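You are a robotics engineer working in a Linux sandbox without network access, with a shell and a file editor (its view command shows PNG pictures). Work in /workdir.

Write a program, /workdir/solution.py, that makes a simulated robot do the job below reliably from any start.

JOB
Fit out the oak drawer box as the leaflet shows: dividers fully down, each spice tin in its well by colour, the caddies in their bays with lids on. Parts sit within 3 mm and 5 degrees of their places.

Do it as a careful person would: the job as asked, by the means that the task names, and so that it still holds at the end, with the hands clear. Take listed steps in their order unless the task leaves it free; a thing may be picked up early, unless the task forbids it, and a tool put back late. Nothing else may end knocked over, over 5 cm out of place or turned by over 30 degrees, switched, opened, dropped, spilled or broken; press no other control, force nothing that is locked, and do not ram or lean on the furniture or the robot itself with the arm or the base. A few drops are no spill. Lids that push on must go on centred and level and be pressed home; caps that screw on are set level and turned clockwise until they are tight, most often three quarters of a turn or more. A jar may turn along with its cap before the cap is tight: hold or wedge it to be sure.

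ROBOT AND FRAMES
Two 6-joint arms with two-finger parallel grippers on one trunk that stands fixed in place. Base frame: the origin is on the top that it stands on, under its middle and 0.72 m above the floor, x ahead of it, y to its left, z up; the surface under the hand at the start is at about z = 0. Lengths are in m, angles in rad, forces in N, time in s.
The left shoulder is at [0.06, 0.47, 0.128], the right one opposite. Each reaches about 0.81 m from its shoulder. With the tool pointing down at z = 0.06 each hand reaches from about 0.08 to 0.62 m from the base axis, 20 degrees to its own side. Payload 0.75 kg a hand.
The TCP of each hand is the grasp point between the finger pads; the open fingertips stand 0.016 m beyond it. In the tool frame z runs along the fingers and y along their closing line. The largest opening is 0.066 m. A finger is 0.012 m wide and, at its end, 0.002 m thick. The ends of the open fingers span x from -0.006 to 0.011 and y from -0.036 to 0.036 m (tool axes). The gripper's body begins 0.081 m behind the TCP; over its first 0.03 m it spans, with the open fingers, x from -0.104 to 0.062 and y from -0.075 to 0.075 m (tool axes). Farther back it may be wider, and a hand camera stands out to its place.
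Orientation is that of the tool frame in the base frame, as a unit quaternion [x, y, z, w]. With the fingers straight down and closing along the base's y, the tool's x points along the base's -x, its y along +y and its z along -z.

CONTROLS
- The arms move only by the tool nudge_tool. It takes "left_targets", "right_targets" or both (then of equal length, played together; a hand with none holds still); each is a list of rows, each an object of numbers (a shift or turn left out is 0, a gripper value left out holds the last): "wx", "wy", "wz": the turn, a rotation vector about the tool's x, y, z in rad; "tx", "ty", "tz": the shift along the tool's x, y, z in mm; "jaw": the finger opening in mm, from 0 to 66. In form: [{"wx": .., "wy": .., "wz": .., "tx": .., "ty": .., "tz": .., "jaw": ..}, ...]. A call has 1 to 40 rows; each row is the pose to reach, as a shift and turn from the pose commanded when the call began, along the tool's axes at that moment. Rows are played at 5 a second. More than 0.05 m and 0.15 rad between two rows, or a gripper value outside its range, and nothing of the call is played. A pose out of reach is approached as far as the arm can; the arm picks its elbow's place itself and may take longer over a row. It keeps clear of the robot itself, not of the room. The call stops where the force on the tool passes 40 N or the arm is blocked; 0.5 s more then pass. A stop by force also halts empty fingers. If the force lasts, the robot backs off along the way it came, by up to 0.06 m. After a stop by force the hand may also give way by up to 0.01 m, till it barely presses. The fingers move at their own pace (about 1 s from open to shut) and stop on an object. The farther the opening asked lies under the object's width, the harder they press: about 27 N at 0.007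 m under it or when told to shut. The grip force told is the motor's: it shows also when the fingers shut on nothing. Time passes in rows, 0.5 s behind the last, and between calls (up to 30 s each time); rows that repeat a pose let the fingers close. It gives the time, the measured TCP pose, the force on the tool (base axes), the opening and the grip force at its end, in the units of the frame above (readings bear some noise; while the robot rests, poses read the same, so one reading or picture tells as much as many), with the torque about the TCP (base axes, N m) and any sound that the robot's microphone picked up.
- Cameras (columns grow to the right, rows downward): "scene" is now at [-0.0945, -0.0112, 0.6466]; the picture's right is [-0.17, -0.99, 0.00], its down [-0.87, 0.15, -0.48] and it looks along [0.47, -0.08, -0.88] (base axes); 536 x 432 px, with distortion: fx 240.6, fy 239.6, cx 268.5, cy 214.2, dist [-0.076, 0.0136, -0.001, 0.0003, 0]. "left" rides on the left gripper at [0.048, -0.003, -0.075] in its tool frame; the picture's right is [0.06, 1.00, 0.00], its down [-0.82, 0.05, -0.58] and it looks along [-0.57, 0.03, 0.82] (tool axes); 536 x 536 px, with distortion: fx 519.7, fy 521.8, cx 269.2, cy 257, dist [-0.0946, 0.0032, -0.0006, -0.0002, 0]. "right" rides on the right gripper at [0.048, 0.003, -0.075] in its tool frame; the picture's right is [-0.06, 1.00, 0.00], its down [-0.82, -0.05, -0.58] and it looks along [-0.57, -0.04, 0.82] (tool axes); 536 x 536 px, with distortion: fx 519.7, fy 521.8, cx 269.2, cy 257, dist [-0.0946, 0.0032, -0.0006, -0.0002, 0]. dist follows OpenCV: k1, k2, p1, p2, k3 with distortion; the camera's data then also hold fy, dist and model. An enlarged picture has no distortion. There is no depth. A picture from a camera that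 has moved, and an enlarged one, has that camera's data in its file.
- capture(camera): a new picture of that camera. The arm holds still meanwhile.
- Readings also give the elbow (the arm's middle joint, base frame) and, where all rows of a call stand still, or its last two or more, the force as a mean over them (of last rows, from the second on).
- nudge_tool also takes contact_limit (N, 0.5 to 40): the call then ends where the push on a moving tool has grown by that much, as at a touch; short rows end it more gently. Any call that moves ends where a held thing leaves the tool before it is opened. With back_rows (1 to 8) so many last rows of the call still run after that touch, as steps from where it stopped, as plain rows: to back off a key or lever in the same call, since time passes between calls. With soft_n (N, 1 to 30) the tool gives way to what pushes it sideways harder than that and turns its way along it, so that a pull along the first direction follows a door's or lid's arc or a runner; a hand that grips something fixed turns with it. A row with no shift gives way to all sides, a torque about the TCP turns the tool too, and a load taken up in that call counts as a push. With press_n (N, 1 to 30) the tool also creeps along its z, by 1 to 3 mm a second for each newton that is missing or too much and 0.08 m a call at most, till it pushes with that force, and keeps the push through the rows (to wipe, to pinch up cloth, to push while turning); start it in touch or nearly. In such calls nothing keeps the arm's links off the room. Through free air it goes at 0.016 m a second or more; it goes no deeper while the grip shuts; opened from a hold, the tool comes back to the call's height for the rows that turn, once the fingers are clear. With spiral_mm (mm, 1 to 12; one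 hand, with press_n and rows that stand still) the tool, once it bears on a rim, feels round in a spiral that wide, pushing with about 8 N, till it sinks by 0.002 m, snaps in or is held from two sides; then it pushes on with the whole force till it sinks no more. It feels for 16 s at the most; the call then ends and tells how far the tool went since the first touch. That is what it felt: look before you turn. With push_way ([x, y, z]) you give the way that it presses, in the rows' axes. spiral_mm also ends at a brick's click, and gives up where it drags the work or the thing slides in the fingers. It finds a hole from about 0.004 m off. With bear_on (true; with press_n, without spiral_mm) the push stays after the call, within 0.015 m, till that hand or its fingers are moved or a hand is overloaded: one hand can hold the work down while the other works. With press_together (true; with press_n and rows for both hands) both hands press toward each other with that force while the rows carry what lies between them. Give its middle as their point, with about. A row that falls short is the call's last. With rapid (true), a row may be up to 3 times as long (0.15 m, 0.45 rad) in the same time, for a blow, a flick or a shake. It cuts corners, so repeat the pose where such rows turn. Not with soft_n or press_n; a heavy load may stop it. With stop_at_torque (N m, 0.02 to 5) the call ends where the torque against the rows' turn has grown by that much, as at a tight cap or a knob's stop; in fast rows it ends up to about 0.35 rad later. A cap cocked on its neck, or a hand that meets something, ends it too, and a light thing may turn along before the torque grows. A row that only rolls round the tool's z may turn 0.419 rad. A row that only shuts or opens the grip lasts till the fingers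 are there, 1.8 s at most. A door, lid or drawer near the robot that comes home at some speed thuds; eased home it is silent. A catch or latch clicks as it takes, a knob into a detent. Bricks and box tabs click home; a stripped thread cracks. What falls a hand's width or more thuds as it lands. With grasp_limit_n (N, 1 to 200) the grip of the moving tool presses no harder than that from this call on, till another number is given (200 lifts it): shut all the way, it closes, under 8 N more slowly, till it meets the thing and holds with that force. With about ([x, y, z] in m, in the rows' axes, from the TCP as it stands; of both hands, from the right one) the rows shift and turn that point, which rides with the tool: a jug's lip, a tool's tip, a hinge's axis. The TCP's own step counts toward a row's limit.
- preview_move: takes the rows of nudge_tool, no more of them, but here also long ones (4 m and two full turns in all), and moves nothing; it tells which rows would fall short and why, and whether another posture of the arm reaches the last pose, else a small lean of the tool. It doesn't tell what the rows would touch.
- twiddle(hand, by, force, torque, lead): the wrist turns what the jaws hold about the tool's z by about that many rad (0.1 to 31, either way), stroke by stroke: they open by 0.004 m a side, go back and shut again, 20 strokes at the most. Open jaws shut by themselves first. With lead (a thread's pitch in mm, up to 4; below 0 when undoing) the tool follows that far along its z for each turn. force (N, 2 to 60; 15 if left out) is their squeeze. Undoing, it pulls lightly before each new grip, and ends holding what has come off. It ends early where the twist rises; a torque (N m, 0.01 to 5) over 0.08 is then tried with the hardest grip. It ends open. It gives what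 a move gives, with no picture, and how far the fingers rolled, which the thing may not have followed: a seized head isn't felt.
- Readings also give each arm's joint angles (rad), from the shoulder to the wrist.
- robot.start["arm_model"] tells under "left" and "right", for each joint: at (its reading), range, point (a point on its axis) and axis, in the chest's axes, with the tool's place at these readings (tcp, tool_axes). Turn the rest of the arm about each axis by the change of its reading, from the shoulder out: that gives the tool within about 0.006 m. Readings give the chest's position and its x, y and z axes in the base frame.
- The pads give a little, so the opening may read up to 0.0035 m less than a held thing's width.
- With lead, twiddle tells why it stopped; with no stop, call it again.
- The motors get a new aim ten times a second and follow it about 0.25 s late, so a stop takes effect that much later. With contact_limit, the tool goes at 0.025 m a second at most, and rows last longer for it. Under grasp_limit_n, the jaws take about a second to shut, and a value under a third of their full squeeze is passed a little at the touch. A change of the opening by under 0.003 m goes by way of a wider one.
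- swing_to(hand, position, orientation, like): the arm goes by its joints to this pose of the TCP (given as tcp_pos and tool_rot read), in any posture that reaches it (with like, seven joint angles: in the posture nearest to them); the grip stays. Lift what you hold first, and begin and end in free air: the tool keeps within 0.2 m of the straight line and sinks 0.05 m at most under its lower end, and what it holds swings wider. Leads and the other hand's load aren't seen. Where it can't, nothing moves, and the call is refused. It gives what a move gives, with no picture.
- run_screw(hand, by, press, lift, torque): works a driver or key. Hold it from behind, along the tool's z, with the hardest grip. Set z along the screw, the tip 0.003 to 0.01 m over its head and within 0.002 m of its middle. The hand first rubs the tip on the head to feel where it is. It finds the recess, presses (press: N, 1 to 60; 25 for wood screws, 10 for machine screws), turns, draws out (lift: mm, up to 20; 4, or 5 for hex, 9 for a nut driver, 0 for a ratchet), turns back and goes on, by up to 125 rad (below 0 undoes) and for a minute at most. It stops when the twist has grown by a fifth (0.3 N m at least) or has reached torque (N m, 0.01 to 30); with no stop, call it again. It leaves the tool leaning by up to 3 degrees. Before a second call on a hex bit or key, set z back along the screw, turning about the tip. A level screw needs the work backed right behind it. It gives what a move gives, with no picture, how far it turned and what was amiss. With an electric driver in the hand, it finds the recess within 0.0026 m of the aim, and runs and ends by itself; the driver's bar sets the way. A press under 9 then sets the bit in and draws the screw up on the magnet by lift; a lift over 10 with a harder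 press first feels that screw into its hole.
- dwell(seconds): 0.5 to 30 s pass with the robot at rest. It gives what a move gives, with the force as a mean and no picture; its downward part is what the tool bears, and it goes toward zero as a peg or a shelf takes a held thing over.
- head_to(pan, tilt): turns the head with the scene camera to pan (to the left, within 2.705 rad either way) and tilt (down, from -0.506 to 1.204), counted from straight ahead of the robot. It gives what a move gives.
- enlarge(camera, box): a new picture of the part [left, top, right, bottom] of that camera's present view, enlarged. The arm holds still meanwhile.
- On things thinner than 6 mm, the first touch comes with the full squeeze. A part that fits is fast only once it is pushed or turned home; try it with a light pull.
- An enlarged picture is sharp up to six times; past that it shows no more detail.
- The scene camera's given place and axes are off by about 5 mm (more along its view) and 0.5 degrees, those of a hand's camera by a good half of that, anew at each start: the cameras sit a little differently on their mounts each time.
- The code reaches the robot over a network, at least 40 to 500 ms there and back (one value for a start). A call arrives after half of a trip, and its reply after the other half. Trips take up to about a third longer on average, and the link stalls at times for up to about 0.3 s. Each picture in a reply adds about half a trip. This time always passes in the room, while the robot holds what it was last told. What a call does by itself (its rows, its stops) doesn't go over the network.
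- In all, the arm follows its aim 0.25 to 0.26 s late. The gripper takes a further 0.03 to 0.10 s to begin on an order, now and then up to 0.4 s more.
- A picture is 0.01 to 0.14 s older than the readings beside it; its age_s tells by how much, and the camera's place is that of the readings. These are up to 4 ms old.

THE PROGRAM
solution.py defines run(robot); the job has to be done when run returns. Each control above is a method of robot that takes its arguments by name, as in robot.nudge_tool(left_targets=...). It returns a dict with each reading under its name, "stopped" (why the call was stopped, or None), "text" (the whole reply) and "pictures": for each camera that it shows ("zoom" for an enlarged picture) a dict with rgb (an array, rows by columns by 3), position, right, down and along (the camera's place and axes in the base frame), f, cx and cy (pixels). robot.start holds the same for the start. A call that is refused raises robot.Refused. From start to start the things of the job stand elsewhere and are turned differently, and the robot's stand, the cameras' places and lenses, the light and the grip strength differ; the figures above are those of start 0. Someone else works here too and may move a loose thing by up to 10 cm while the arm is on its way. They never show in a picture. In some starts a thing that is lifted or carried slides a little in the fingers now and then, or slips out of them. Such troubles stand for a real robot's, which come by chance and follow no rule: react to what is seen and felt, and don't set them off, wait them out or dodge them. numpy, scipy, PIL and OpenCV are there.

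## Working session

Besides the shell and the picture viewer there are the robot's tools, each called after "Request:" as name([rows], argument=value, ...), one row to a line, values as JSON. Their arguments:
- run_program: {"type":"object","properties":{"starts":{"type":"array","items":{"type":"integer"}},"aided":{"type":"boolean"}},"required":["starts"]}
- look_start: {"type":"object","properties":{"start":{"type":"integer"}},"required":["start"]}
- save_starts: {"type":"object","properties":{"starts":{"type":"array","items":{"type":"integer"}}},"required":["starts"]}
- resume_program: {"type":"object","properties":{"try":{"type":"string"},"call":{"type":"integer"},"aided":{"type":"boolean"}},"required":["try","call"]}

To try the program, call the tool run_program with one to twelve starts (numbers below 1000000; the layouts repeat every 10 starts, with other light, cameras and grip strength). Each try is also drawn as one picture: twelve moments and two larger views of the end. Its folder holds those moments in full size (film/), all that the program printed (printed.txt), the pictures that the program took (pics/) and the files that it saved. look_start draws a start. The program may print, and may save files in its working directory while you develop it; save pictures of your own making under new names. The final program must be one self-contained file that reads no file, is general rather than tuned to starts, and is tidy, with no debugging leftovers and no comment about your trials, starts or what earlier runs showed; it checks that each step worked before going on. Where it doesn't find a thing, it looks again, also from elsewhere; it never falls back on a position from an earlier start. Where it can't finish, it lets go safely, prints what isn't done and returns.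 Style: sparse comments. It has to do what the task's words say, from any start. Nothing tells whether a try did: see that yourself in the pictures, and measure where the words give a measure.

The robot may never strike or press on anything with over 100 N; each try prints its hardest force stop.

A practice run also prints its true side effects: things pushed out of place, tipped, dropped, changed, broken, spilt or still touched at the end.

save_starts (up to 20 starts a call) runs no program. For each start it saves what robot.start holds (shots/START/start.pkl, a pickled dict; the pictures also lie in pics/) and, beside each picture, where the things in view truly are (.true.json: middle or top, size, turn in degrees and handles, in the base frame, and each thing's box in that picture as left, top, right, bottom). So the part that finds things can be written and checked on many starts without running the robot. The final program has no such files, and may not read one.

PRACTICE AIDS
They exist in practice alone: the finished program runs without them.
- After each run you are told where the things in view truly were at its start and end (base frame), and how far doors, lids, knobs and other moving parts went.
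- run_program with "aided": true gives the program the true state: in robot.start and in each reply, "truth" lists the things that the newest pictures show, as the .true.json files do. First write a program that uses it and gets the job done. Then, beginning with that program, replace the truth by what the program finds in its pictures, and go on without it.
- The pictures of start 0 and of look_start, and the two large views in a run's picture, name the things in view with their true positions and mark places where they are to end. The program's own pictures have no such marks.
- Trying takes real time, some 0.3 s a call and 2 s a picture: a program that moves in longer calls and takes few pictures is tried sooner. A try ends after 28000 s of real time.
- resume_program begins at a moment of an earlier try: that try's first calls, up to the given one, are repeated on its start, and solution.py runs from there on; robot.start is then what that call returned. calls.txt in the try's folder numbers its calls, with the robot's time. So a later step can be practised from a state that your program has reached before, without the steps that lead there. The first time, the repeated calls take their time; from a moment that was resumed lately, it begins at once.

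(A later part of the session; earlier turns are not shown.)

```bash
cd /workdir && wc -l src/*.py && cat src/h_job.py
```

```text
   143 src/a_geom.py
   357 src/b_vision.py
   149 src/c_parts.py
   130 src/d_find.py
   193 src/e_arm.py
   444 src/f_world.py
   364 src/g_plan.py
   464 src/h_job.py
  2244 total


# ---------------------------------------------------------------- paths

def eased(rows):
    s = np.arange(1, rows + 1) / rows
    return 0.5 * s + 0.25 * (1 - np.cos(math.pi * s))


def line(A, B, step=0.02):
    d = gap(B, A)
    rows = math.ceil(max(np.linalg.norm(d[:3]) / step, np.linalg.norm(d[3:]) / 0.07, 1e-6))
    return [moved(A, d * s) for s in eased(rows)]


def arc(arm, A, B):
    """A level swing about the shoulder that turns the tool the way its wrist allows."""
    qa, qb = arm.joints(A), arm.joints(B)
    if qa is None or qb is None:
        raise Trouble(f"out of the {arm.name} arm's reach")
    yaw = qb[0] - qa[0] - qb[5] + qa[5]
    yaw += wrap(yaw_of(B @ inv(A)) - yaw)
    tilt = rotvec((rz(-yaw) @ B @ inv(A))[:3, :3])
    wrists = [T[:3, 3] - HAND * T[:3, 2] - SHOULDER[arm.name] for T in (A, B)]
    a, b = [np.array([math.hypot(w[0], w[1]), math.atan2(w[1], w[0]), T[2, 3]]) for w, T in zip(wrists, (A, B))]

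    def at(s):
        r, bearing, z = a + (b - a) * s
        R = rz(yaw * s)[:3, :3] @ rot(tilt * s) @ A[:3, :3]
        p = SHOULDER[arm.name] + (r * math.cos(bearing), r * math.sin(bearing), 0) + HAND * R[:, 2]
        return pose((p[0], p[1], z), R)

    steps = np.array([apart(at(s), at(s + 0.1)) for s in np.arange(10) / 10]).max(0) * 10
    return [at(s) for s in eased(max(1, math.ceil(max(steps / (0.022, 0.085)))))]


def inboard(arm, H, allowed=0.0):
    return shift(y=-arm.outward * max(0.0, jutting(arm, H) - allowed)) @ H


def hinged(spread, thing):
    """Covariance of a held thing's pose from deviations about the fingertips."""
    return pivoted(spread, thing.local[:3, 3] - (PAD_X, 0, 0.6 * TIP), np.eye(3))


# A part goes in by stages, each past a gate: the height (mm) at which it could catch on an edge.
# Waypoints are offsets from its place in the box's axes: x, y, z in mm and a tilt in degrees.
# It passes one edge with room to spare, then leans on that side to pass the opposite one.
Stage = namedtuple("Stage", "gate waypoints look")


def stages(thing):
    kind = thing.kind
    if kind in ("dark", "cross"):
        k = 1 if thing.grasp.T[1, 3] > -5 * MM else -1
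        route = [Stage(54, [(0, 1.2 * k, 61.2, 2.2 * k), (0, 1.2 * k, 53.5, 2.2 * k), (0, -1.8 * k, 53, 2.2 * k),
                            (0, -1.8 * k, 46, 1.0 * k)], True)]
        route += [Stage(19.5, [(0, 0, 22, 0), (0, 0, 14, 0)], False)] * (kind == "cross")
    elif kind == "twin":
        route = [Stage(54, [(1.5, 0, 56.5, 0), (1.5, 0, 49, 0)], False),
                 Stage(40, [(-1.8, 0, 42.5, 0), (-1.8, 0, 35, 0)], True)]
    elif kind == "rack":
        route = [Stage(54, [(-3, 2.5, 62, 2.2), (-3, 2.5, 53.5, 2.2), (-3, -2.5, 53, 2.2), (-3, -2.5, 47, 0.5)], False),
                 Stage(40, [(3, 0, 43, 0), (3, 0, 34, 0)], True)]
    elif kind == "caddy":
        x = 3 * (thing.seat[0, 3] < GROOVES[0] * MM)
        route = [Stage(54, [(x, -3, 58, 0), (x, -3, 47, 0)], False), Stage(40, [(-x, 2.8, 43, 0), (-x, 2.8, 34, 0)], False)]
    elif kind == "tin":
        route = [Stage(22, [(0, 0, 24.5, 0), (0, 0, 17, 0)], False)]
    else:
        route = [Stage(6, [(0, 0, 8.5, 0), (0, 0, 1.5, 0)], True)]
    return route


# ---------------------------------------------------------------- the job

FINGERTIP = np.array([[0, 0, TIP]])
IN_HAND = np.array([2 * MM, 0.5 * MM, 1.5 * MM, 0.02, 0.04, 0.02])
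PECKS = [(0, 0), (0, 0), (0.9, 0.9), (-0.9, -0.9), (0.9, -0.9), (-0.9, 0.9)]


class Job:
    def __init__(self, robot):
        self.world = World(robot)
        self.box = self.world.box

    def travel(self, arm, B, jaw=None, rest=2):
        """Up to cruising height, across, and down to B."""
        held = self.world.held(arm)
        low = np.r_[corners(held.shape, held.local) if held else FINGERTIP, BODY_POINTS]
        A = arm.at()
        up, over = [raised(T, max(0.0, CRUISE - 0.01 - apply(T, low)[:, 2].min())) for T in (A, B)]
        across = [inboard(arm, H, max(jutting(arm, A), jutting(arm, B))) for H in arc(arm, up, over)]
        arm.follow(line(A, up, 0.012) + across + line(over, B, 0.012), jaw, rest, rest == 2)

    def park(self, arm):
        """Out of the way, with the hand camera on the box."""
        p = np.array([0.24, SHOULDER[arm.name][1], 0.27])
        bearing = math.atan2(*(self.box.at()[:3, 3] - p)[1::-1])
        H = shift(*p) @ rz(bearing) @ DOWN @ ry(-0.35)
        if max(apart(arm.at(), H)) > 0.05:
            self.travel(arm, H, rest=1)
        if arm.jaw < OPEN and not self.world.held(arm):
            arm.grip(OPEN, 2)

    def calibrate(self, arm):
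        """Finds where the hand camera sits and how the joints are off, from a few views of the box."""
        centre = self.box.at()[:3, 3] + (0, 0, 0.03)
        bearing = math.atan2(*(centre - SHOULDER[arm.name])[1::-1])
        shots = []
        for swivel, pitch, jaw in ((-0.6, 0.3, OPEN), (0.0, 0.1, 0.05), (0.6, 0.3, OPEN)):
            for lean, distance in ((0, 0.3), (0.1, 0.32), (0.2, 0.34), (0.3, 0.4)):
                R = rz(bearing + arm.outward * swivel) @ DOWN @ ry(-pitch - lean)
                H = shift(*centre) @ R @ pose(-distance * arm.camera[:3, 2] - arm.camera[:3, 3])
                if strain(arm, H) < 0.3:
                    self.travel(arm, raised(H, max(0.0, 0.13 - H[2, 3])), jaw)
                    shots.append((arm.picture(), arm.q, arm.width))
                    break
        arm.grip(0.0, 3)  # tells how hard the fingers can squeeze
        self.park(arm)
        shots.append((arm.picture(), arm.q, arm.width))

        def fingers(width):
            return lambda p: [("finger", FINGERS[k], inv(p["camera"]) @ shift(y=k * width / 2), SNUG) for k in (-1, 1)]

        fit = Fit({"camera": Unknown(arm.camera, [2 * MM] * 3 + [0.004] * 3)}, [(p, fingers(w)) for p, _, w in shots])
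        if fit.solve(2):
            arm.camera = fit.poses["camera"]
        good = 0
        for picture, arm.q, arm.width in shots:
            fit = self.world.fit([picture], {arm: arm.spread()}, 3 if good else 8)
            if fit and fit.support()[1] > 0.55:
                self.world.accept(fit)
                good += 1
        return good >= 2

    def look_around(self):
        """Looks for missing things through the hand cameras, and from the head with the arms elsewhere."""
        world = self.world
        for bearing, radius in ((-75, 0.28), (-35, 0.26), (5, 0.2), (35, 0.2)):
            for arm in world.arms:
                if any(t.local is None for t in world.parts if t not in world.dividers) and not world.held(arm):
                    H = shift(*SHOULDER[arm.name][:2], 0.26) @ rz(arm.outward * bearing * DEG) @ shift(radius) @ DOWN
                    self.travel(arm, inboard(arm, H))
                    world.find_missing([Overhead(arm.picture())])
                    world.find_missing(world.overview())
        for arm in world.arms:
            self.park(arm)

    def aim(self, arm, thing):
        """Makes sure through the hand camera that the thing lies as planned, and where exactly."""
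        world, planned = self.world, thing.at()
        views = [arm.picture()]
        if thing.ways:
            views.append(world.zoom(corners(thing.shape, planned, 0.02)))
            world.tell_way_up(thing, views)
        fit = world.fit(views, {thing: thing.spread, **world.surroundings(thing, planned, views)}, 2)
        if not fit or fit.quality(thing.name) < (0.33 if thing.troubles else 0.42):
            world.refuted.append((thing.kind, planned))
            raise Lost("it is not where it was")
        others = [t.name for t in world.neighbours(thing, planned)]
        if thing.troubles % 2 == 0 and any(fit.support(name)[0] > 40 and fit.quality(name) < 0.25 for name in others):
            raise Trouble("something near it has moved")
        world.accept(fit)
        if apart(thing.at(), planned)[1] > 0.3:
            raise Trouble("it lies another way up")

    def pick(self, arm, thing, grasp):
        self.world.before = self.world.snapshot()
        height = max(0.03, (0.112 if upright(thing.at()) else 0.1) - (thing.at() @ grasp.T)[2, 3])
        view = before_grip(thing.at(), grasp, height)
        aside = inboard(arm, shift(*(view[:3, :3] @ (0.025, 0, -0.03))[:2]) @ view)
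        easy = strain(arm, aside) < strain(arm, view) + 0.5 and clearance(BODY_POINTS, aside, self.world.fixtures) > 0.02
        view = aside if easy and upright(thing.at()) else view
        thing.missed.append(thing.at() @ grasp.T)
        self.travel(arm, view, OPEN)
        self.aim(arm, thing)
        if thing.parent is None:
            thing.origin = thing.at()
        above, near, H = [before_grip(thing.at(), grasp, h) for h in (height, 0.03, 0)]
        arm.follow(line(arm.at(), above) + line(above, near), grasp.wide)
        arm.settle(near, FINGERTIP, 2 * MM)
        arm.follow(line(near, H, 0.008))
        self.close(arm, thing, grasp)
        thing.missed.clear()

    def close(self, arm, thing, grasp):
        T = thing.at()
        if apart(arm.at(), T @ grasp.T)[0] > 7 * MM:
            raise Trouble("the fingers met something")
        arm.settle(T @ grasp.T, FINGERTIP, 1.2 * MM, 3)
        arm.grip(max(0.0, grasp.width - 12 * MM), 3)
        if not grasp.holds(arm):
            raise Trouble("the grip missed")
        d = gap(inv(arm.at()) @ T @ grasp.T, np.eye(4)) * (1, 0, 1, 0, 1, 0)
        thing.parent, thing.local = arm, moved(np.eye(4), d) @ inv(grasp.T)
        thing.grasp, thing.failures = copy.copy(grasp), 0

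    def measure(self, arm, thing, place):
        """Finds hand, held part and box in the pictures of all three cameras; False if it cannot."""
        world, other = self.world, self.world.other(arm)
        if arm.width < thing.grasp.width and not thing.grasp.holds(arm):
            raise Dropped("it has left the fingers")
        area = np.r_[corners(thing.shape, thing.at(), 0.04), corners(thing.shape, place, 0.04)]
        close_by = apart(other.at(), thing.at())[0] < 0.2
        views = [arm.picture(), world.zoom(area), other.picture(None if close_by else area)]
        before, best, bar = thing.local, None, 0.33
        for attempt, (slid, pushed, effort) in enumerate(((1, 1, 3), (4, 16, 10), (2, 4, 6))):
            if attempt == 2:
                seeds = [shift(PAD_X, 0, 0.6 * TIP + slide) @ ry(pitch * DEG) @ rz(yaw * DEG) @ shift(-PAD_X, 0, -0.6 * TIP)
                         @ before for pitch in range(-45, 46, 15) for slide in (-0.007, 0, 0.007) for yaw in (-12, 0, 12)]
                world.best_pose(thing, views[:2], seeds, lambda t: hinged(IN_HAND * 3, t))
            spreads = {arm: arm.spread(), other: other.spread(), thing: hinged(IN_HAND * slid, thing),
                       self.box: level(0.3 * MM * pushed, 0.002 * pushed)}
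            if thing.host in world.parts:
                spreads[thing.host] = level(0.4 * MM, 0.004)
            fit = world.fit(views, spreads, effort)
            if fit and fit.quality(thing.name) > bar and (fit.support("box")[0] < 60 or fit.quality("box") > 0.45):
                best, bar = fit, fit.quality(thing.name) + 0.05
                if bar > 0.55:
                    break
        thing.local = before
        if best:
            world.accept(best)
            thing.grasp.T = inv(thing.local)
        return best is not None

    def sight(self, arm, thing, place):
        if not self.measure(arm, thing, place):
            thing.failures += 1
            raise Trouble("lost sight of it or of the box")

    def height(self, thing):
        """How far (mm) the part's highest end is above where it belongs."""
        feet = corners(thing.shape, np.eye(4))[:4]
        return (apply(thing.at(), feet) - apply(thing.place(), feet))[:, 2].max() / MM

    def waypoint(self, thing, x, y, z, tilt):
        axes = self.box.at()[:3, :3]
        return moved(thing.place(), np.r_[axes @ (x, y, z) * MM, axes[:, 0] * tilt * DEG]) @ inv(thing.local)

    def sink(self, arm, thing, H, target):
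        """Pushes on gently while the part keeps going down."""
        for extra in (2, 4):
            before = self.height(thing)
            if before < target:
                break
            arm.follow([raised(H, -extra * MM)])
            if self.height(thing) > before - 0.8:
                break

    def pass_stage(self, arm, thing, stage, peck):
        poses = [self.waypoint(thing, x + peck[0], y + peck[1], z, tilt) for x, y, z, tilt in stage.waypoints]
        aligned = raised(poses[0], max(0.0, arm.at()[2, 3] - poses[0][2, 3] - 4 * MM))
        arm.follow(line(arm.at(), aligned, 0.006) + line(aligned, poses[0], 0.008))
        arm.settle(poses[0], corners(thing.shape, thing.local)[:4], 1.2 * MM)
        arm.follow([H for A, B in zip(poses, poses[1:]) for H in line(A, B, 2 * MM)])
        if thing.kind not in ("tin", "lid"):
            self.sink(arm, thing, poses[-1], stage.gate - 3.5)
        if stage.look or self.height(thing) > stage.gate - 3.2:
            self.measure(arm, thing, thing.place())
        return self.height(thing) < stage.gate - 2

    def go_home(self, arm, thing):
        home = self.waypoint(thing, 0, 0, -2.5, 0)
        aligned = raised(home, max(0.0, arm.at()[2, 3] - home[2, 3] - 2 * MM))
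        arm.follow(line(arm.at(), aligned, 0.003) + line(aligned, home, 0.005))
        self.sink(arm, thing, home, 1.2)
        if thing.kind != "lid":
            self.measure(arm, thing, thing.place())
        return self.height(thing) < (1.8 if thing in self.world.dividers else 3)

    def lower_in(self, arm, thing):
        route = stages(thing)
        x, y, z, tilt = route[0].waypoints[0]
        self.travel(arm, self.waypoint(thing, x, y, 72 if thing.kind == "tin" else z + 12, tilt))
        self.sight(arm, thing, thing.place())
        if not Planner(self.world, thing).still_fits(arm):
            raise Trouble("it has shifted in the fingers")
        for stage in route:
            if not any(self.pass_stage(arm, thing, stage, peck) for peck in PECKS):
                thing.failures += 1
                raise Trouble("it did not go in")
        any(self.go_home(arm, thing) for _ in range(3))

    def set_down(self, arm, thing, T):
        self.travel(arm, raised(T, 0.025) @ inv(thing.local))
        self.measure(arm, thing, T)
        H = raised(T, -2 * MM) @ inv(thing.local)
        arm.follow(line(arm.at(), raised(H, 0.022), 0.006) + line(raised(H, 0.022), H, 0.005))
        thing.stops += 1
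        self.let_go(arm, thing, None)

    def let_go(self, arm, thing, parent):
        arm.follow([arm.at()], rest=0)
        thing.put(thing.at(), parent)
        thing.failures = 0
        arm.grip(thing.grasp.loose, 2)
        self.park(arm)

    def hand_over(self, thing, giver, meeting, taker, grasp):
        wide = thing.grasp.wide
        self.travel(giver, meeting @ inv(thing.local))
        view = meeting @ grasp.T @ shift(z=-0.05)
        wait = homeward(taker, view, 0.12)
        self.travel(taker, wait, OPEN)
        try:
            taker.follow(line(wait, view))
            self.sight(giver, thing, meeting)
            H = thing.at() @ grasp.T
            near = H @ shift(z=-0.035)
            taker.follow(line(taker.at(), near), grasp.wide)
            taker.follow(line(near, H, 0.008))
            self.close(taker, thing, grasp)
        finally:
            free = giver if thing.parent is taker else taker
            free.grip(wide, 3)
            A = free.at()
            B = A @ shift(z=-0.05)
            free.follow(line(A, B, 0.012) + line(B, homeward(free, B, 0.12)), rest=0)
            self.park(free)

    def press(self, thing):
        """Pushes down the higher end of a divider with shut fingers."""
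        arm, H = Planner(self.world, thing).pressing()
        self.travel(arm, raised(H, 0.02), 0.0)
        arm.settle(raised(H, 0.02), FINGERTIP, 1.5 * MM)
        arm.follow(line(raised(H, 0.02), raised(H, -0.008 - 0.7 * min(self.height(thing), 12) * MM), 0.003))
        self.park(arm)

    def check(self, things):
        """Looks whether the parts sit at their places."""
        world = self.world
        views = world.views(np.concatenate([corners(t.shape, t.at(), 0.05) for t in things]))
        for thing in things:
            thing.done, best, bar = False, None, 0.3
            for scale in (1, 4):
                spreads = {thing: level(0.7 * MM, 0.01, 2 * MM, 0.012), self.box: level(0.5 * MM, 0.003)}
                spreads = {x: s * scale ** 2 for x, s in spreads.items()}
                fit = world.fit(views, {**spreads, **{arm: arm.spread() for arm in world.arms}}, 2 * scale)
                if fit and fit.quality(thing.name) > bar:
                    best, bar = fit, fit.quality(thing.name) + 0.05
                    if bar > 0.55:
                        break
            if best:
                world.accept(best)
                distance, angle = apart(thing.at(), thing.place())
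                thing.done = distance < 2.8 * MM and angle < 4 * DEG and self.height(thing) < 2.2
            if thing.done:
                top = corners(thing.shape, thing.at())[4:].mean(0) - corners(thing.shape, thing.place())[4:].mean(0)
                swivel = wrap(yaw_of(thing.at()) - yaw_of(thing.place()))
                thing.put(moved(thing.place(), np.r_[top[:2], 0, 0, 0, swivel]), self.box)

    def open_goals(self, thing):
        world = self.world
        if thing.kind == "tin":
            goals = [(rack, inv(rack.seat) @ PLACES["tin"][world.tins.index(thing)]) for rack in [world.rack] if rack.done]
        elif thing.kind == "lid":
            goals = [(caddy, shift(z=48 * MM)) for caddy in world.caddies if caddy.done]
        else:
            goals = [(self.box, seat) for seat in PLACES[thing.kind]]
        taken = [t.at() for t in world.parts if t.done and t.kind == thing.kind]
        return [(host, seat) for host, seat in goals if all(apart(host.at() @ seat, T)[0] > 0.01 for T in taken)]

    def fit_part(self, thing):
        """Takes a part one step on: into its place, or into a better grip."""
        plan = Planner(self.world, thing).plan(self.open_goals(thing))
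        arm, grasp = plan.first
        if thing.parent is not arm:
            self.pick(arm, thing, grasp)
        if plan.meeting is not None:
            self.hand_over(thing, arm, plan.meeting, *plan.last)
            arm = plan.last[0]
        if plan.stop is not None:
            self.set_down(arm, thing, plan.stop)
        if plan.goal is not None:
            thing.host, thing.seat = plan.goal
            self.lower_in(arm, thing)
            self.let_go(arm, thing, self.box)
            self.check([thing])
            for _ in range(3):
                if not thing.done and thing in self.world.dividers and self.height(thing) < 18:
                    self.press(thing)
                    self.check([thing])

    def recover(self, thing, trouble):
        world = self.world
        if isinstance(trouble, Dropped):
            thing.put(thing.at())
        for arm in world.arms:
            if not world.held(arm) and arm.jaw < arm.width - MM:
                arm.grip(min(OPEN, arm.width + 8 * MM), 3)
            self.park(arm)
        world.refresh(thing if isinstance(trouble, Lost) and thing.local is not None else None)
        self.look_around()

    def complete(self, thing):
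        trouble = Lost("it has not been seen") if thing.local is None else None
        for _ in range(12):
            try:
                if trouble:
                    self.recover(thing, trouble)
                    trouble = None
                if thing.done or thing.local is None or not self.open_goals(thing):
                    return
                self.fit_part(thing)
            except Trouble as new_trouble:
                trouble = new_trouble
                thing.troubles += 1
                print(f"{thing.name}: {trouble}")

    def begin(self):
        world = self.world
        for x, y in ((0.2, 0.517), (0.3, 0.55), (0.24, 0.45)):
            for arm in world.arms:
                arm.swing(shift(x, y * arm.outward, 0.26) @ DOWN)
            try:
                world.survey()
                break
            except Trouble as trouble:
                print(trouble)
        else:
            raise Trouble("the kit was not found")
        for arm in world.arms:
            if not any(self.calibrate(arm) for _ in range(2)):
                raise Trouble(f"the {arm.name} hand camera did not make out the box")
        self.look_around()

    def fit_out(self):
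        world = self.world
        for _ in range(3):
            for thing in world.parts:
                self.complete(thing)
                if thing in world.dividers and not thing.done:
                    return
            for group in (world.tins, world.lids):
                if any(t.done for t in group):
                    self.check([t for t in group if t.done])
            if all(t.done for t in world.parts):
                return

    def finish(self):
        """Puts back whatever is still held and clears the hands."""
        for arm in self.world.arms:
            thing = self.world.held(arm)
            try:
                if thing:
                    self.set_down(arm, thing, thing.origin)
                elif self.box.local is not None:
                    self.park(arm)
            except Trouble as trouble:
                print(f"{arm.name} arm: {trouble}")


def run(robot):
    job = Job(robot)
    try:
        job.begin()
        job.fit_out()
    except Trouble as trouble:
        print(trouble)
    job.finish()
    left = [t.name for t in job.world.parts if not t.done]
    print("Not done: " + ", ".join(left) if left else "The drawer box is fitted out.")
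```

```bash
cd /workdir && cat src/f_world.py
```

```text
# ---------------------------------------------------------------- what is where

SNUG = -0.15 * MM
MAT = 2 * MM


def level(move, swivel, rise=0.0, tilt=0.0):
    return np.diag([move, move, rise, tilt, tilt, swivel]) ** 2


def corners(shape, T, margin=0.0):
    P = shape.edges(np.ones(3))[0]
    lo, hi = np.minimum(P.min(0), 0) - margin, P.max(0) + margin
    return apply(T, [(x, y, z) for z in (lo[2], hi[2]) for x in (lo[0], hi[0]) for y in (lo[1], hi[1])])


def pivoted(deviations, offset, axes):
    """Covariance of a pose that shifts along the axes and turns about a pivot, from which it lies at the offset."""
    x, y, z = offset
    A = np.kron(np.eye(2), axes)
    A[:3, 3:] = [[0, z, -y], [-z, 0, x], [y, -x, 0]] @ axes
    return A @ np.diag(np.square(deviations)) @ A.T


def tumbled(thing, scale=1.0):
    """Covariance of the pose of a thing that need not stand level."""
    T = thing.local
    deviations = np.array([3 * MM, 4 * MM, 3 * MM, 0.04, 0.15, 0.05]) * scale
    return pivoted(deviations, T[:3, 3] - corners(thing.shape, T).mean(0), T[:3, :3])


def standing(_):
    return level(3 * MM, 0.07, 0.5 * MM)


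def resting(shape, R):
    """The pose of a shape that is turned by R and lies on the worktop, centred on the origin."""
    P = corners(shape, R)
    return shift(*-P.mean(0)[:2], -P[:, 2].min()) @ R


def grounded(shape, T):
    """T, or the pose next to it in which the shape lies flat on the worktop."""
    axis = T[:3, np.abs(T[2, :3]).argmax()]
    lean = np.cross(axis * np.sign(axis[2]), (0, 0, 1))
    middle = corners(shape, T).mean(0)
    flat = shift(*middle[:2]) @ resting(shape, pose(R=rot(lean) @ T[:3, :3]))
    return flat if np.linalg.norm(lean) < 0.12 and middle[2] - corners(shape, flat).mean(0)[2] < 5 * MM else T


def about_middle(shape, R):
    middle = pose(corners(shape, np.eye(4)).mean(0))
    return middle @ R @ inv(middle)


def flips(kind):
    """The turns that hardly change a part's outline."""
    half = [turn(axis, math.pi) for axis in (1, 0, 2)]
    turns = {"caddy": [ry(a * DEG) for a in (90, 180, 270)], "tin": half[:1], "lid": [], "rack": []}.get(kind, half)
    return [about_middle(SHAPES[kind], R) for R in [np.eye(4)] + turns]


def core(shape):
    """Points well inside a solid."""
    lo, hi = corners(shape, np.eye(4))[[0, -1]]
    P = np.random.default_rng(0).uniform(lo, hi, (8000, 3))
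    return P[shape.distance(P) < -2 * MM][:400]


class Thing:
    """Its pose is kept relative to what carries it: nothing, the box or a hand."""

    def __init__(self, name, kind, colour):
        self.name, self.kind, self.colour, self.shape = name, kind, colour, SHAPES[kind]
        self.parent = self.local = self.grasp = None
        self.origin = self.host = self.seat = None
        self.spread = level(0.7 * MM, 0.01, 0.3 * MM)
        self.done, self.stops, self.troubles, self.failures = False, 0, 0, 0
        self.missed = []
        self.last_seen = None  # while it is lost: its last pose and a scene picture from before
        self.ways = []  # after a fall: each of its flips with the evidence for it

    def at(self, poses=()):
        T = poses[self.name] if self.name in poses else self.local
        return T if self.parent is None else self.parent.at(poses) @ T

    def place(self):
        """Where it belongs: at its seat in the box, the rack or a caddy."""
        return self.host.at() @ self.seat

    def put(self, T, parent=None):
        self.parent, self.local = parent, T if parent is None else inv(parent.at()) @ T


class World:
    def __init__(self, robot):
        self.robot = robot
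        self.arms = [Arm(robot, side) for side in SHOULDER]
        self.box, self.stand = Thing("box", "box", "oak"), Thing("stand", "stand", "oak")
        self.dividers = [Thing(name, name.split()[0], "brown" if "dark" in name else "oak") for name in STAND_SLOTS]
        self.rack = Thing("rack", "rack", "brown")
        self.tins = [Thing(colour + " tin", "tin", colour) for colour in TIN_COLOURS]
        self.caddies = [Thing(f"caddy {i}", "caddy", "oak") for i in (1, 2, 3)]
        self.lids = [Thing(f"lid {i}", "lid", "brown") for i in (1, 2, 3)]
        self.parts = self.dividers + [self.rack] + self.tins + self.caddies + self.lids
        self.fixtures = [(POLE, np.eye(4))] + [(ARM_BASE, shift(*p[:2])) for p in SHOULDER.values()]
        self.head = self.head_fix = self.tint = self.before = None
        self.refuted = []

    def things(self):
        known = [t for t in [self.box, self.stand] + self.parts if t.local is not None]
        return [t for t in known if t.parent is not self.box or self.box in known]

    def held(self, arm):
        return next((t for t in self.parts if t.parent is arm), None)

    def other(self, arm):
        return self.arms[1 - self.arms.index(arm)]

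    def snapshot(self):
        picture = Picture(self.robot.capture(camera="scene")["pictures"]["scene"])
        picture.cam = self.head_fix @ picture.cam
        return picture

    def zoom(self, points):
        """An enlarged scene picture that shows the points."""
        picture = enlarged(self.robot, "scene", self.head, apply(inv(self.head.cam), points))
        picture.cam = self.head_fix @ picture.cam
        self.tint = picture.tint = picture.tint if self.tint is None else self.tint
        return picture

    def layout(self, picture):
        """Lays out everything that the picture may show."""
        carrier, rest = picture.carrier, {arm.name: arm.at() for arm in self.arms}
        back = inv(rest[carrier.name] @ carrier.camera if carrier else picture.cam)
        near = []
        for thing in self.things():
            uv = picture.project(apply(back, corners(thing.shape, thing.at(rest), 0.02)))
            if (uv.max(0) > 0).all() and (uv.min(0) < (picture.width, picture.height)).all():
                near.append(thing)

        def lay_out(poses):
            poses = {**rest, **poses}
            back = inv(poses[carrier.name] @ carrier.camera if carrier else poses.get("head", picture.cam))
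            out = [(t.name if t.name in poses or t is self.box or t.done else None, t.shape, back @ t.at(poses), SNUG)
                   for t in near]
            for arm in self.arms:
                for i, (shape, T) in enumerate(arm.solids(poses)[:2 if arm is carrier else 6]):
                    out.append((None, shape, back @ T, MM if i < 2 else 3 * MM))
            return out + [(None, shape, back @ T, 0.0) for shape, T in self.fixtures[1:]]

        return picture, lay_out

    def fit(self, views, spreads, effort=1):
        """Fits the poses of the things and arms that have a spread; changes nothing yet."""
        unknowns = {x.name: Unknown(x.at() if x in self.arms else x.local, s) for x, s in spreads.items()}
        fit = Fit(unknowns, [self.layout(view) for view in views])
        if not (unknowns and fit.solve(effort)):
            return None
        for i, view in enumerate(views if len(views) > 1 else ()):
            arm, (count, share) = view.carrier, fit.support("box", i)
            if arm in spreads and not self.held(arm) and count > 100 and share < 0.75:
                alone = self.fit([view], {arm: spreads[arm] + level(3 * MM, 0.012, 3 * MM, 0.012)}, 6)
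                if alone and alone.support("box")[1] > share + 0.12:
                    unknowns[arm.name].T = alone.poses[arm.name]
                    fit.solve(effort)
        return fit

    def accept(self, fit):
        for thing in self.things():
            thing.local = fit.poses.get(thing.name, thing.local)
        for arm in self.arms:
            if arm.name in fit.poses:
                arm.learn(fit.poses[arm.name], fit.cov[arm.name])

    def neighbours(self, thing, T):
        loose = [t for t in self.parts if t.parent is None and t.local is not None and t is not thing]
        return sorted(loose, key=lambda t: apart(t.at(), T)[0])[:3]

    def surroundings(self, thing, T, views):
        """Spreads of what else has to be fitted to place a thing near T from these views."""
        return {**{v.carrier: v.carrier.spread() for v in views if v.carrier},
                **{t: t.spread for t in self.neighbours(thing, T)}}

    def best_pose(self, thing, views, seeds, spread, effort=1):
        """Moves the thing to the best fit that begins at any of the seeds; tells its quality."""
        best = 0.0, thing.local
        for thing.local in seeds:
            fit = self.fit(views, {thing: spread(thing)}, effort)
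            if fit:
                count = fit.support(thing.name)[0]
                quality = (fit.quality(thing.name) * count + 20) / (count + 100)
                best = max(best, (quality, fit.poses[thing.name]), key=lambda x: x[0])
        thing.local = best[1]
        return best[0]

    def overview(self):
        self.tint = None
        return [Overhead(self.zoom([(x, y, z) for x in (-0.03, 0.66) for y in ys for z in (0, 0.07)]))
                for ys in ((-0.3, 0.3), (0.14, 0.68), (-0.78, -0.18))]

    def guesses(self, maps, group, colour, step, count, change=None):
        """Likely poses where the picture has changed, or else beside the known things."""
        taken = [corners(t.shape, t.at(), 0.008) for t in self.things()]
        yaws = np.arange(0, 180, step) * DEG
        found, best = [], []
        for m in maps:
            found += m.candidates(group, colour, yaws, count, 0.6 + change.at(m.plane(0.02)) if change else m.outside(taken))
        for _, T in sorted(found, key=lambda x: -x[0]):
            if all(apart(T, B)[0] > 0.012 or apart(T, B)[1] > 0.3 for B, _ in best):
                best.append((T, best_map(maps, T).picture))
        return best[:count]

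    def rate(self, thing, T, picture, spread=standing):
        """Fits a thing near the guess T and tells how well edges and colour bear that out."""
        thing.put(T)
        fit = self.fit([picture], {thing: spread(thing)})
        thing.local = None
        if fit is None:
            return 0.0, T
        T = fit.poses[thing.name]
        tone = colour_match(picture, thing.shape, T, thing.colour)
        in_view = min(1.0, fit.support(thing.name)[0] / (0.025 * picture.focal[0]))
        return fit.quality(thing.name) * in_view * min(1.0, tone / 0.35) * self.trust(thing, T), T

    def trust(self, thing, T):
        return 0.9 ** sum(kind == thing.kind and apart(T, B)[0] < 5 * MM for kind, B in self.refuted)

    def find_box(self, maps):
        box, rated, before = self.box, [], self.box.local
        box.local = None
        for T, picture in self.guesses(maps[:1], [(box.shape, shift(z=MAT))], "oak", 2.5, 3):
            turns = [T @ rz(k * math.pi / 2) @ shift(z=MAT) for k in range(4)]
            front = [(x * MM, 139 * MM, 74 * MM) for x in range(-140, 141, 10)]
            greens = [sample(picture.log, picture.project(apply(inv(picture.cam) @ B, front))) for B in turns]
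            T = turns[int(np.argmax([(g[:, 1] - g[:, 0]).mean() for g in greens]))]
            box.put(T)
            fit = self.fit([picture], {box: level(10 * MM, 0.04, 6 * MM, 0.01)}, 3)
            if fit:
                rated.append((fit.support(box.name)[1], fit.poses[box.name]))
        T = max(rated, key=lambda x: x[0], default=(0, box.local))[1]
        box.put(shift(*T[:2, 3], MAT) @ rz(yaw_of(T)))
        picture = self.zoom(corners(box.shape, box.local, 0.01))
        fit = Fit({"head": Unknown(picture.cam, level(0, 0, 8 * MM, 0.01)), "box": Unknown(box.local, level(6 * MM, 0.01))},
                  [self.layout(picture)])
        if not fit.solve(4) or fit.support("box")[1] < 0.5:
            box.local = before
            raise Trouble("the drawer box was not found")
        self.accept(fit)
        self.correct_head(fit.poses["head"] @ inv(picture.cam), maps)

    def correct_head(self, change, maps):
        self.head_fix = change @ self.head_fix
        for picture in [self.head] + [m.picture for m in maps]:
            picture.cam = change @ picture.cam
        maps[:] = [Overhead(m.picture) for m in maps]

    def find_stand(self, maps):
        slots = {t: shift(STAND_SLOTS[t.name] * MM, 0, 6 * MM) for t in self.dividers}
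        slots[self.stand] = np.eye(4)
        rated = []
        for guess, picture in self.guesses(maps[:1], [(t.shape, slots[t]) for t in self.dividers], "oak", 3, 6):
            back = inv(picture.cam)
            fit = Fit({"all": Unknown(guess, level(6 * MM, 0.03))},
                      [(picture, lambda p: [("all", t.shape, back @ p["all"] @ T, SNUG) for t, T in slots.items()])])
            if fit.solve(1):
                for T in (fit.poses["all"], fit.poses["all"] @ rz(math.pi)):
                    tones = [colour_match(picture, t.shape, T @ slots[t], t.colour) for t in self.dividers]
                    rated.append((fit.support()[1] + 0.5 * min(tones), T))
        score, T = max(rated, key=lambda x: x[0], default=(0, None))
        if score < 0.55:
            raise Trouble("the dividers were not found")
        for thing, slot in slots.items():
            thing.put(T @ slot)

    def find_loose(self, maps, things):
        """Finds like things that stand upright on the worktop."""
        first = things[0]
        step = {"tin": 180, "rack": 4}.get(first.kind, 7.5)
        guesses = self.guesses(maps, [(first.shape, np.eye(4))], first.colour, step, 4 * len(things) + (step < 180) * 6)
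        rated = sorted((self.rate(first, T, picture) for T, picture in guesses), key=lambda x: -x[0])
        missing = list(things)
        for score, T in rated:
            if missing and all(t.local is None or apart(T, t.local)[0] > 0.05 for t in things):
                if not maps[0].picture.carrier:
                    score, T = self.rate(first, T, self.zoom(corners(first.shape, T, 0.025)))
                if score > 0.42:
                    missing.pop().put(T)

    def find_missing(self, maps):
        for things in [[t] for t in self.tins] + [[self.rack], self.caddies, self.lids]:
            missing = [t for t in things if t.local is None]
            if missing:
                self.find_loose(maps, missing)
        for arm in self.arms:
            outermost = max(t.at()[1, 3] * arm.outward for t in self.things())
            arm.side_limit = max(arm.side_limit, outermost + 0.08)

    def survey(self):
        self.robot.head_to(pan=-0.08, tilt=1.02)
        self.head_fix = np.eye(4)
        self.head = self.before = self.snapshot()
        maps = self.overview()
        self.find_box(maps)
        self.find_stand(maps)
        self.find_missing(maps)

    def glance(self, thing, picture):
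        """Whether a picture shows the thing where it is thought to be."""
        fit = self.fit([picture], {thing: level(1.5 * MM, 0.02)}, 0)
        if fit is None or fit.support(thing.name)[0] < 10:
            return True
        return fit.quality(thing.name) > 0.35 and colour_match(picture, thing.shape, thing.at(), thing.colour) > 0.25

    def views(self, area):
        """Pictures of an area from the scene camera and from each hand that faces it."""
        facing = [arm for arm in self.arms
                  if arm.wide.inside(arm.wide.project(apply(inv(arm.at() @ arm.camera), area.mean(0))))]
        return [self.zoom(area)] + [arm.picture(area) for arm in facing]

    def overlap(self, thing, T):
        """The share of a thing at T that would be inside others."""
        P = apply(T, core(thing.shape))
        solids = [(t.shape, t.at()) for t in self.things() if t is not thing] + self.fixtures
        return np.any([shape.distance(apply(inv(S), P)) < 0 for shape, S in solids], 0).mean()

    def landed(self, thing, T):
        """The lowest pose with room for the thing on the scene camera's line of sight to T."""
        sight = self.head.cam[:3, 3] - corners(thing.shape, T).mean(0)
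        poses = (pose(sight / sight[2] * z * MM) @ T for z in range(0, 76, 3))
        return next((B for B in poses if self.overlap(thing, B) < 0.015), T)

    def explain_away(self, picture):
        """Lets the edges of the known things count for little."""
        solids = [item[1:] for item in self.layout(picture)[1]({})]
        for shape, T, _ in solids:
            for u, v in visible_edges(picture, shape, T, solids, 2)[1] if shape in SHAPES.values() else ():
                cv2.circle(picture.weight, (round(u), round(v)), 2, 0.35, -1)
        return picture

    def evidence(self, thing, picture, poses):
        """How strongly the picture's edges speak for a fitted pose."""
        items = self.layout(picture)[1](poses)
        for T in (T for name, _, T, _ in items if name == thing.name):
            _, uv, tangent, _ = visible_edges(picture, CLOSE_UP[thing.kind], T, [item[1:] for item in items], 2)
            if len(uv):
                _, miss, plain = edge_table(picture, uv, tangent, 4)
                return (plain[:, 5] / (1 + (miss[:, 5] / 1.8) ** 2) - 0.3).sum()
        return 0.0

    def tell_way_up(self, thing, views):
        """Weighs a fallen thing's flips against each other and takes the likeliest."""
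        T, fitted = thing.local, []
        for way in thing.ways:
            thing.local = T @ way[0]
            fit = self.fit(views, {thing: tumbled(thing, 0.4), **self.surroundings(thing, thing.at(), views)}, 2)
            fitted.append(fit.poses[thing.name] if fit else thing.local)
            way[1] += sum(self.evidence(thing, view, fit.poses) for view in views if fit)
        best = int(np.argmax([votes for _, votes in thing.ways]))
        thing.local = fitted[best]
        thing.put(grounded(thing.shape, thing.at()), thing.parent)
        thing.ways = [[inv(thing.ways[best][0]) @ F, votes] for F, votes in thing.ways[best:] + thing.ways[:best]]

    def fallen_guesses(self, thing, last, maps, change):
        shape = thing.shape
        maps = [Overhead(self.explain_away(m.picture)) for m in maps]
        rolls = {"tin": (0, 90), "caddy": (0, 45, 90, 270), "lid": (0,), "rack": (0,)}.get(thing.kind, range(0, 180, 30))
        seeds = [shift(z=min(0.0, z * MM - last[2, 3])) @ last for z in (6, 21, 32, 50, 62)]
        for R in [ry(a * DEG) for a in rolls] + [rx(90 * DEG), rx(-90 * DEG)] * (thing.kind == "caddy"):
            rest, step = resting(shape, R), 3 if thing in self.dividers + [self.rack] else 9
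            seeds += [self.landed(thing, T @ rest) for T, _ in self.guesses(maps, [(shape, rest)], thing.colour, step, 4, change)]
        rated = [self.rate(thing, T, best_map(maps, T).picture, tumbled) for T in seeds]
        rated = [(score + 0.2 * change.at(apply(T, core(shape))).mean(), T) for score, T in rated if self.overlap(thing, T) < 0.1]
        best = [T for _, T in sorted(rated, key=lambda x: -x[0])]
        return best[:1] + [thing.origin] * (thing.origin is not None) + best[1:8]

    def inspect(self, thing, seeds, change):
        """Looks closely at guesses that lie near each other; gives the best score and its pose."""
        thing.local = None
        views = self.views(corners(thing.shape, seeds[0], 0.04))
        fit = self.fit(views, self.surroundings(thing, seeds[0], views), 2)
        if fit and fit.support()[1] > 0.55:
            self.accept(fit)
        views = [self.explain_away(view) for view in views]

        def scored(seed):
            score = self.best_pose(thing, views, [seed @ F for F in flips(thing.kind)], tumbled, 3)
            T = thing.local
            score *= min(1.0, colour_match(views[0], thing.shape, T, thing.colour) / 0.2) * self.trust(thing, T)
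            back = thing.origin is not None and apart(T, thing.origin)[0] < 8 * MM
            score += 0.15 * max(back, change.at(apply(T, core(thing.shape))).mean()) - 0.03 * (np.abs(T[2, :3]).max() < 0.99)
            return score * (self.overlap(thing, T) < 0.1), T

        best = max(map(scored, seeds), key=lambda x: x[0])
        rolled = [best[1] @ about_middle(thing.shape, ry(a * DEG)) for a in (-50, -25, 25, 50) if 0.4 < best[0] < 0.6]
        return max([best, *map(scored, rolled)], key=lambda x: x[0])

    def find_fallen(self, thing, maps):
        """Finds a thing that may lie any way up, also on others."""
        last, before = thing.last_seen
        change = Change(before, self.snapshot())
        groups = {}
        for T in self.fallen_guesses(thing, last, maps, change):
            middle = tuple(corners(thing.shape, T).mean(0))
            groups.setdefault(next((m for m in groups if math.dist(m, middle) < 0.045), middle), []).append(T)
        found = [self.inspect(thing, seeds, change) for seeds in list(groups.values())[:4]]
        thing.local = max(found + [(0.42, None)], key=lambda x: x[0])[1]

    def refresh(self, lost=None):
        """Looks over the worktop and finds again whatever has moved, above all the lost thing."""
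        if lost:
            self.forget(lost)
        maps = self.overview()
        fit = self.fit([self.zoom(corners(self.box.shape, self.box.local, 0.01))], {self.box: level(3 * MM, 0.02)}, 2)
        if fit and fit.quality("box") > 0.45:
            self.accept(fit)
        else:
            self.find_box(maps)
        for thing in self.things():
            loose = thing in self.parts and thing.parent is None and thing not in self.dividers
            if loose and not self.glance(thing, best_map(maps, thing.at()).picture):
                self.forget(thing)
        self.find_missing(maps)
        for thing in (t for t in self.parts if t.last_seen):
            if thing.local is None:
                self.find_fallen(thing, maps)
            if thing.local is not None:
                if thing is lost or thing.local[2, 2] < 0.95:
                    self.after_fall(thing, thing.last_seen[0])
                thing.last_seen = None

    def forget(self, thing):
        thing.last_seen = thing.at(), self.before
        thing.parent = thing.local = None

    def after_fall(self, thing, last):
        """Settles which way up a thing has come to lie; the less it would have had to turn, the likelier."""
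        axes = [1, 2] if thing in self.dividers else [2]
        thing.ways = [[F, 2.5 * np.sum(((thing.local @ F) * last)[:3, axes])] for F in flips(thing.kind)]
        self.tell_way_up(thing, self.views(corners(thing.shape, thing.local, 0.02)))
        if np.abs(apply(inv(self.box.at()), thing.local[:3, 3])[:2]).max() < 0.14:
            thing.put(thing.local, self.box)
```

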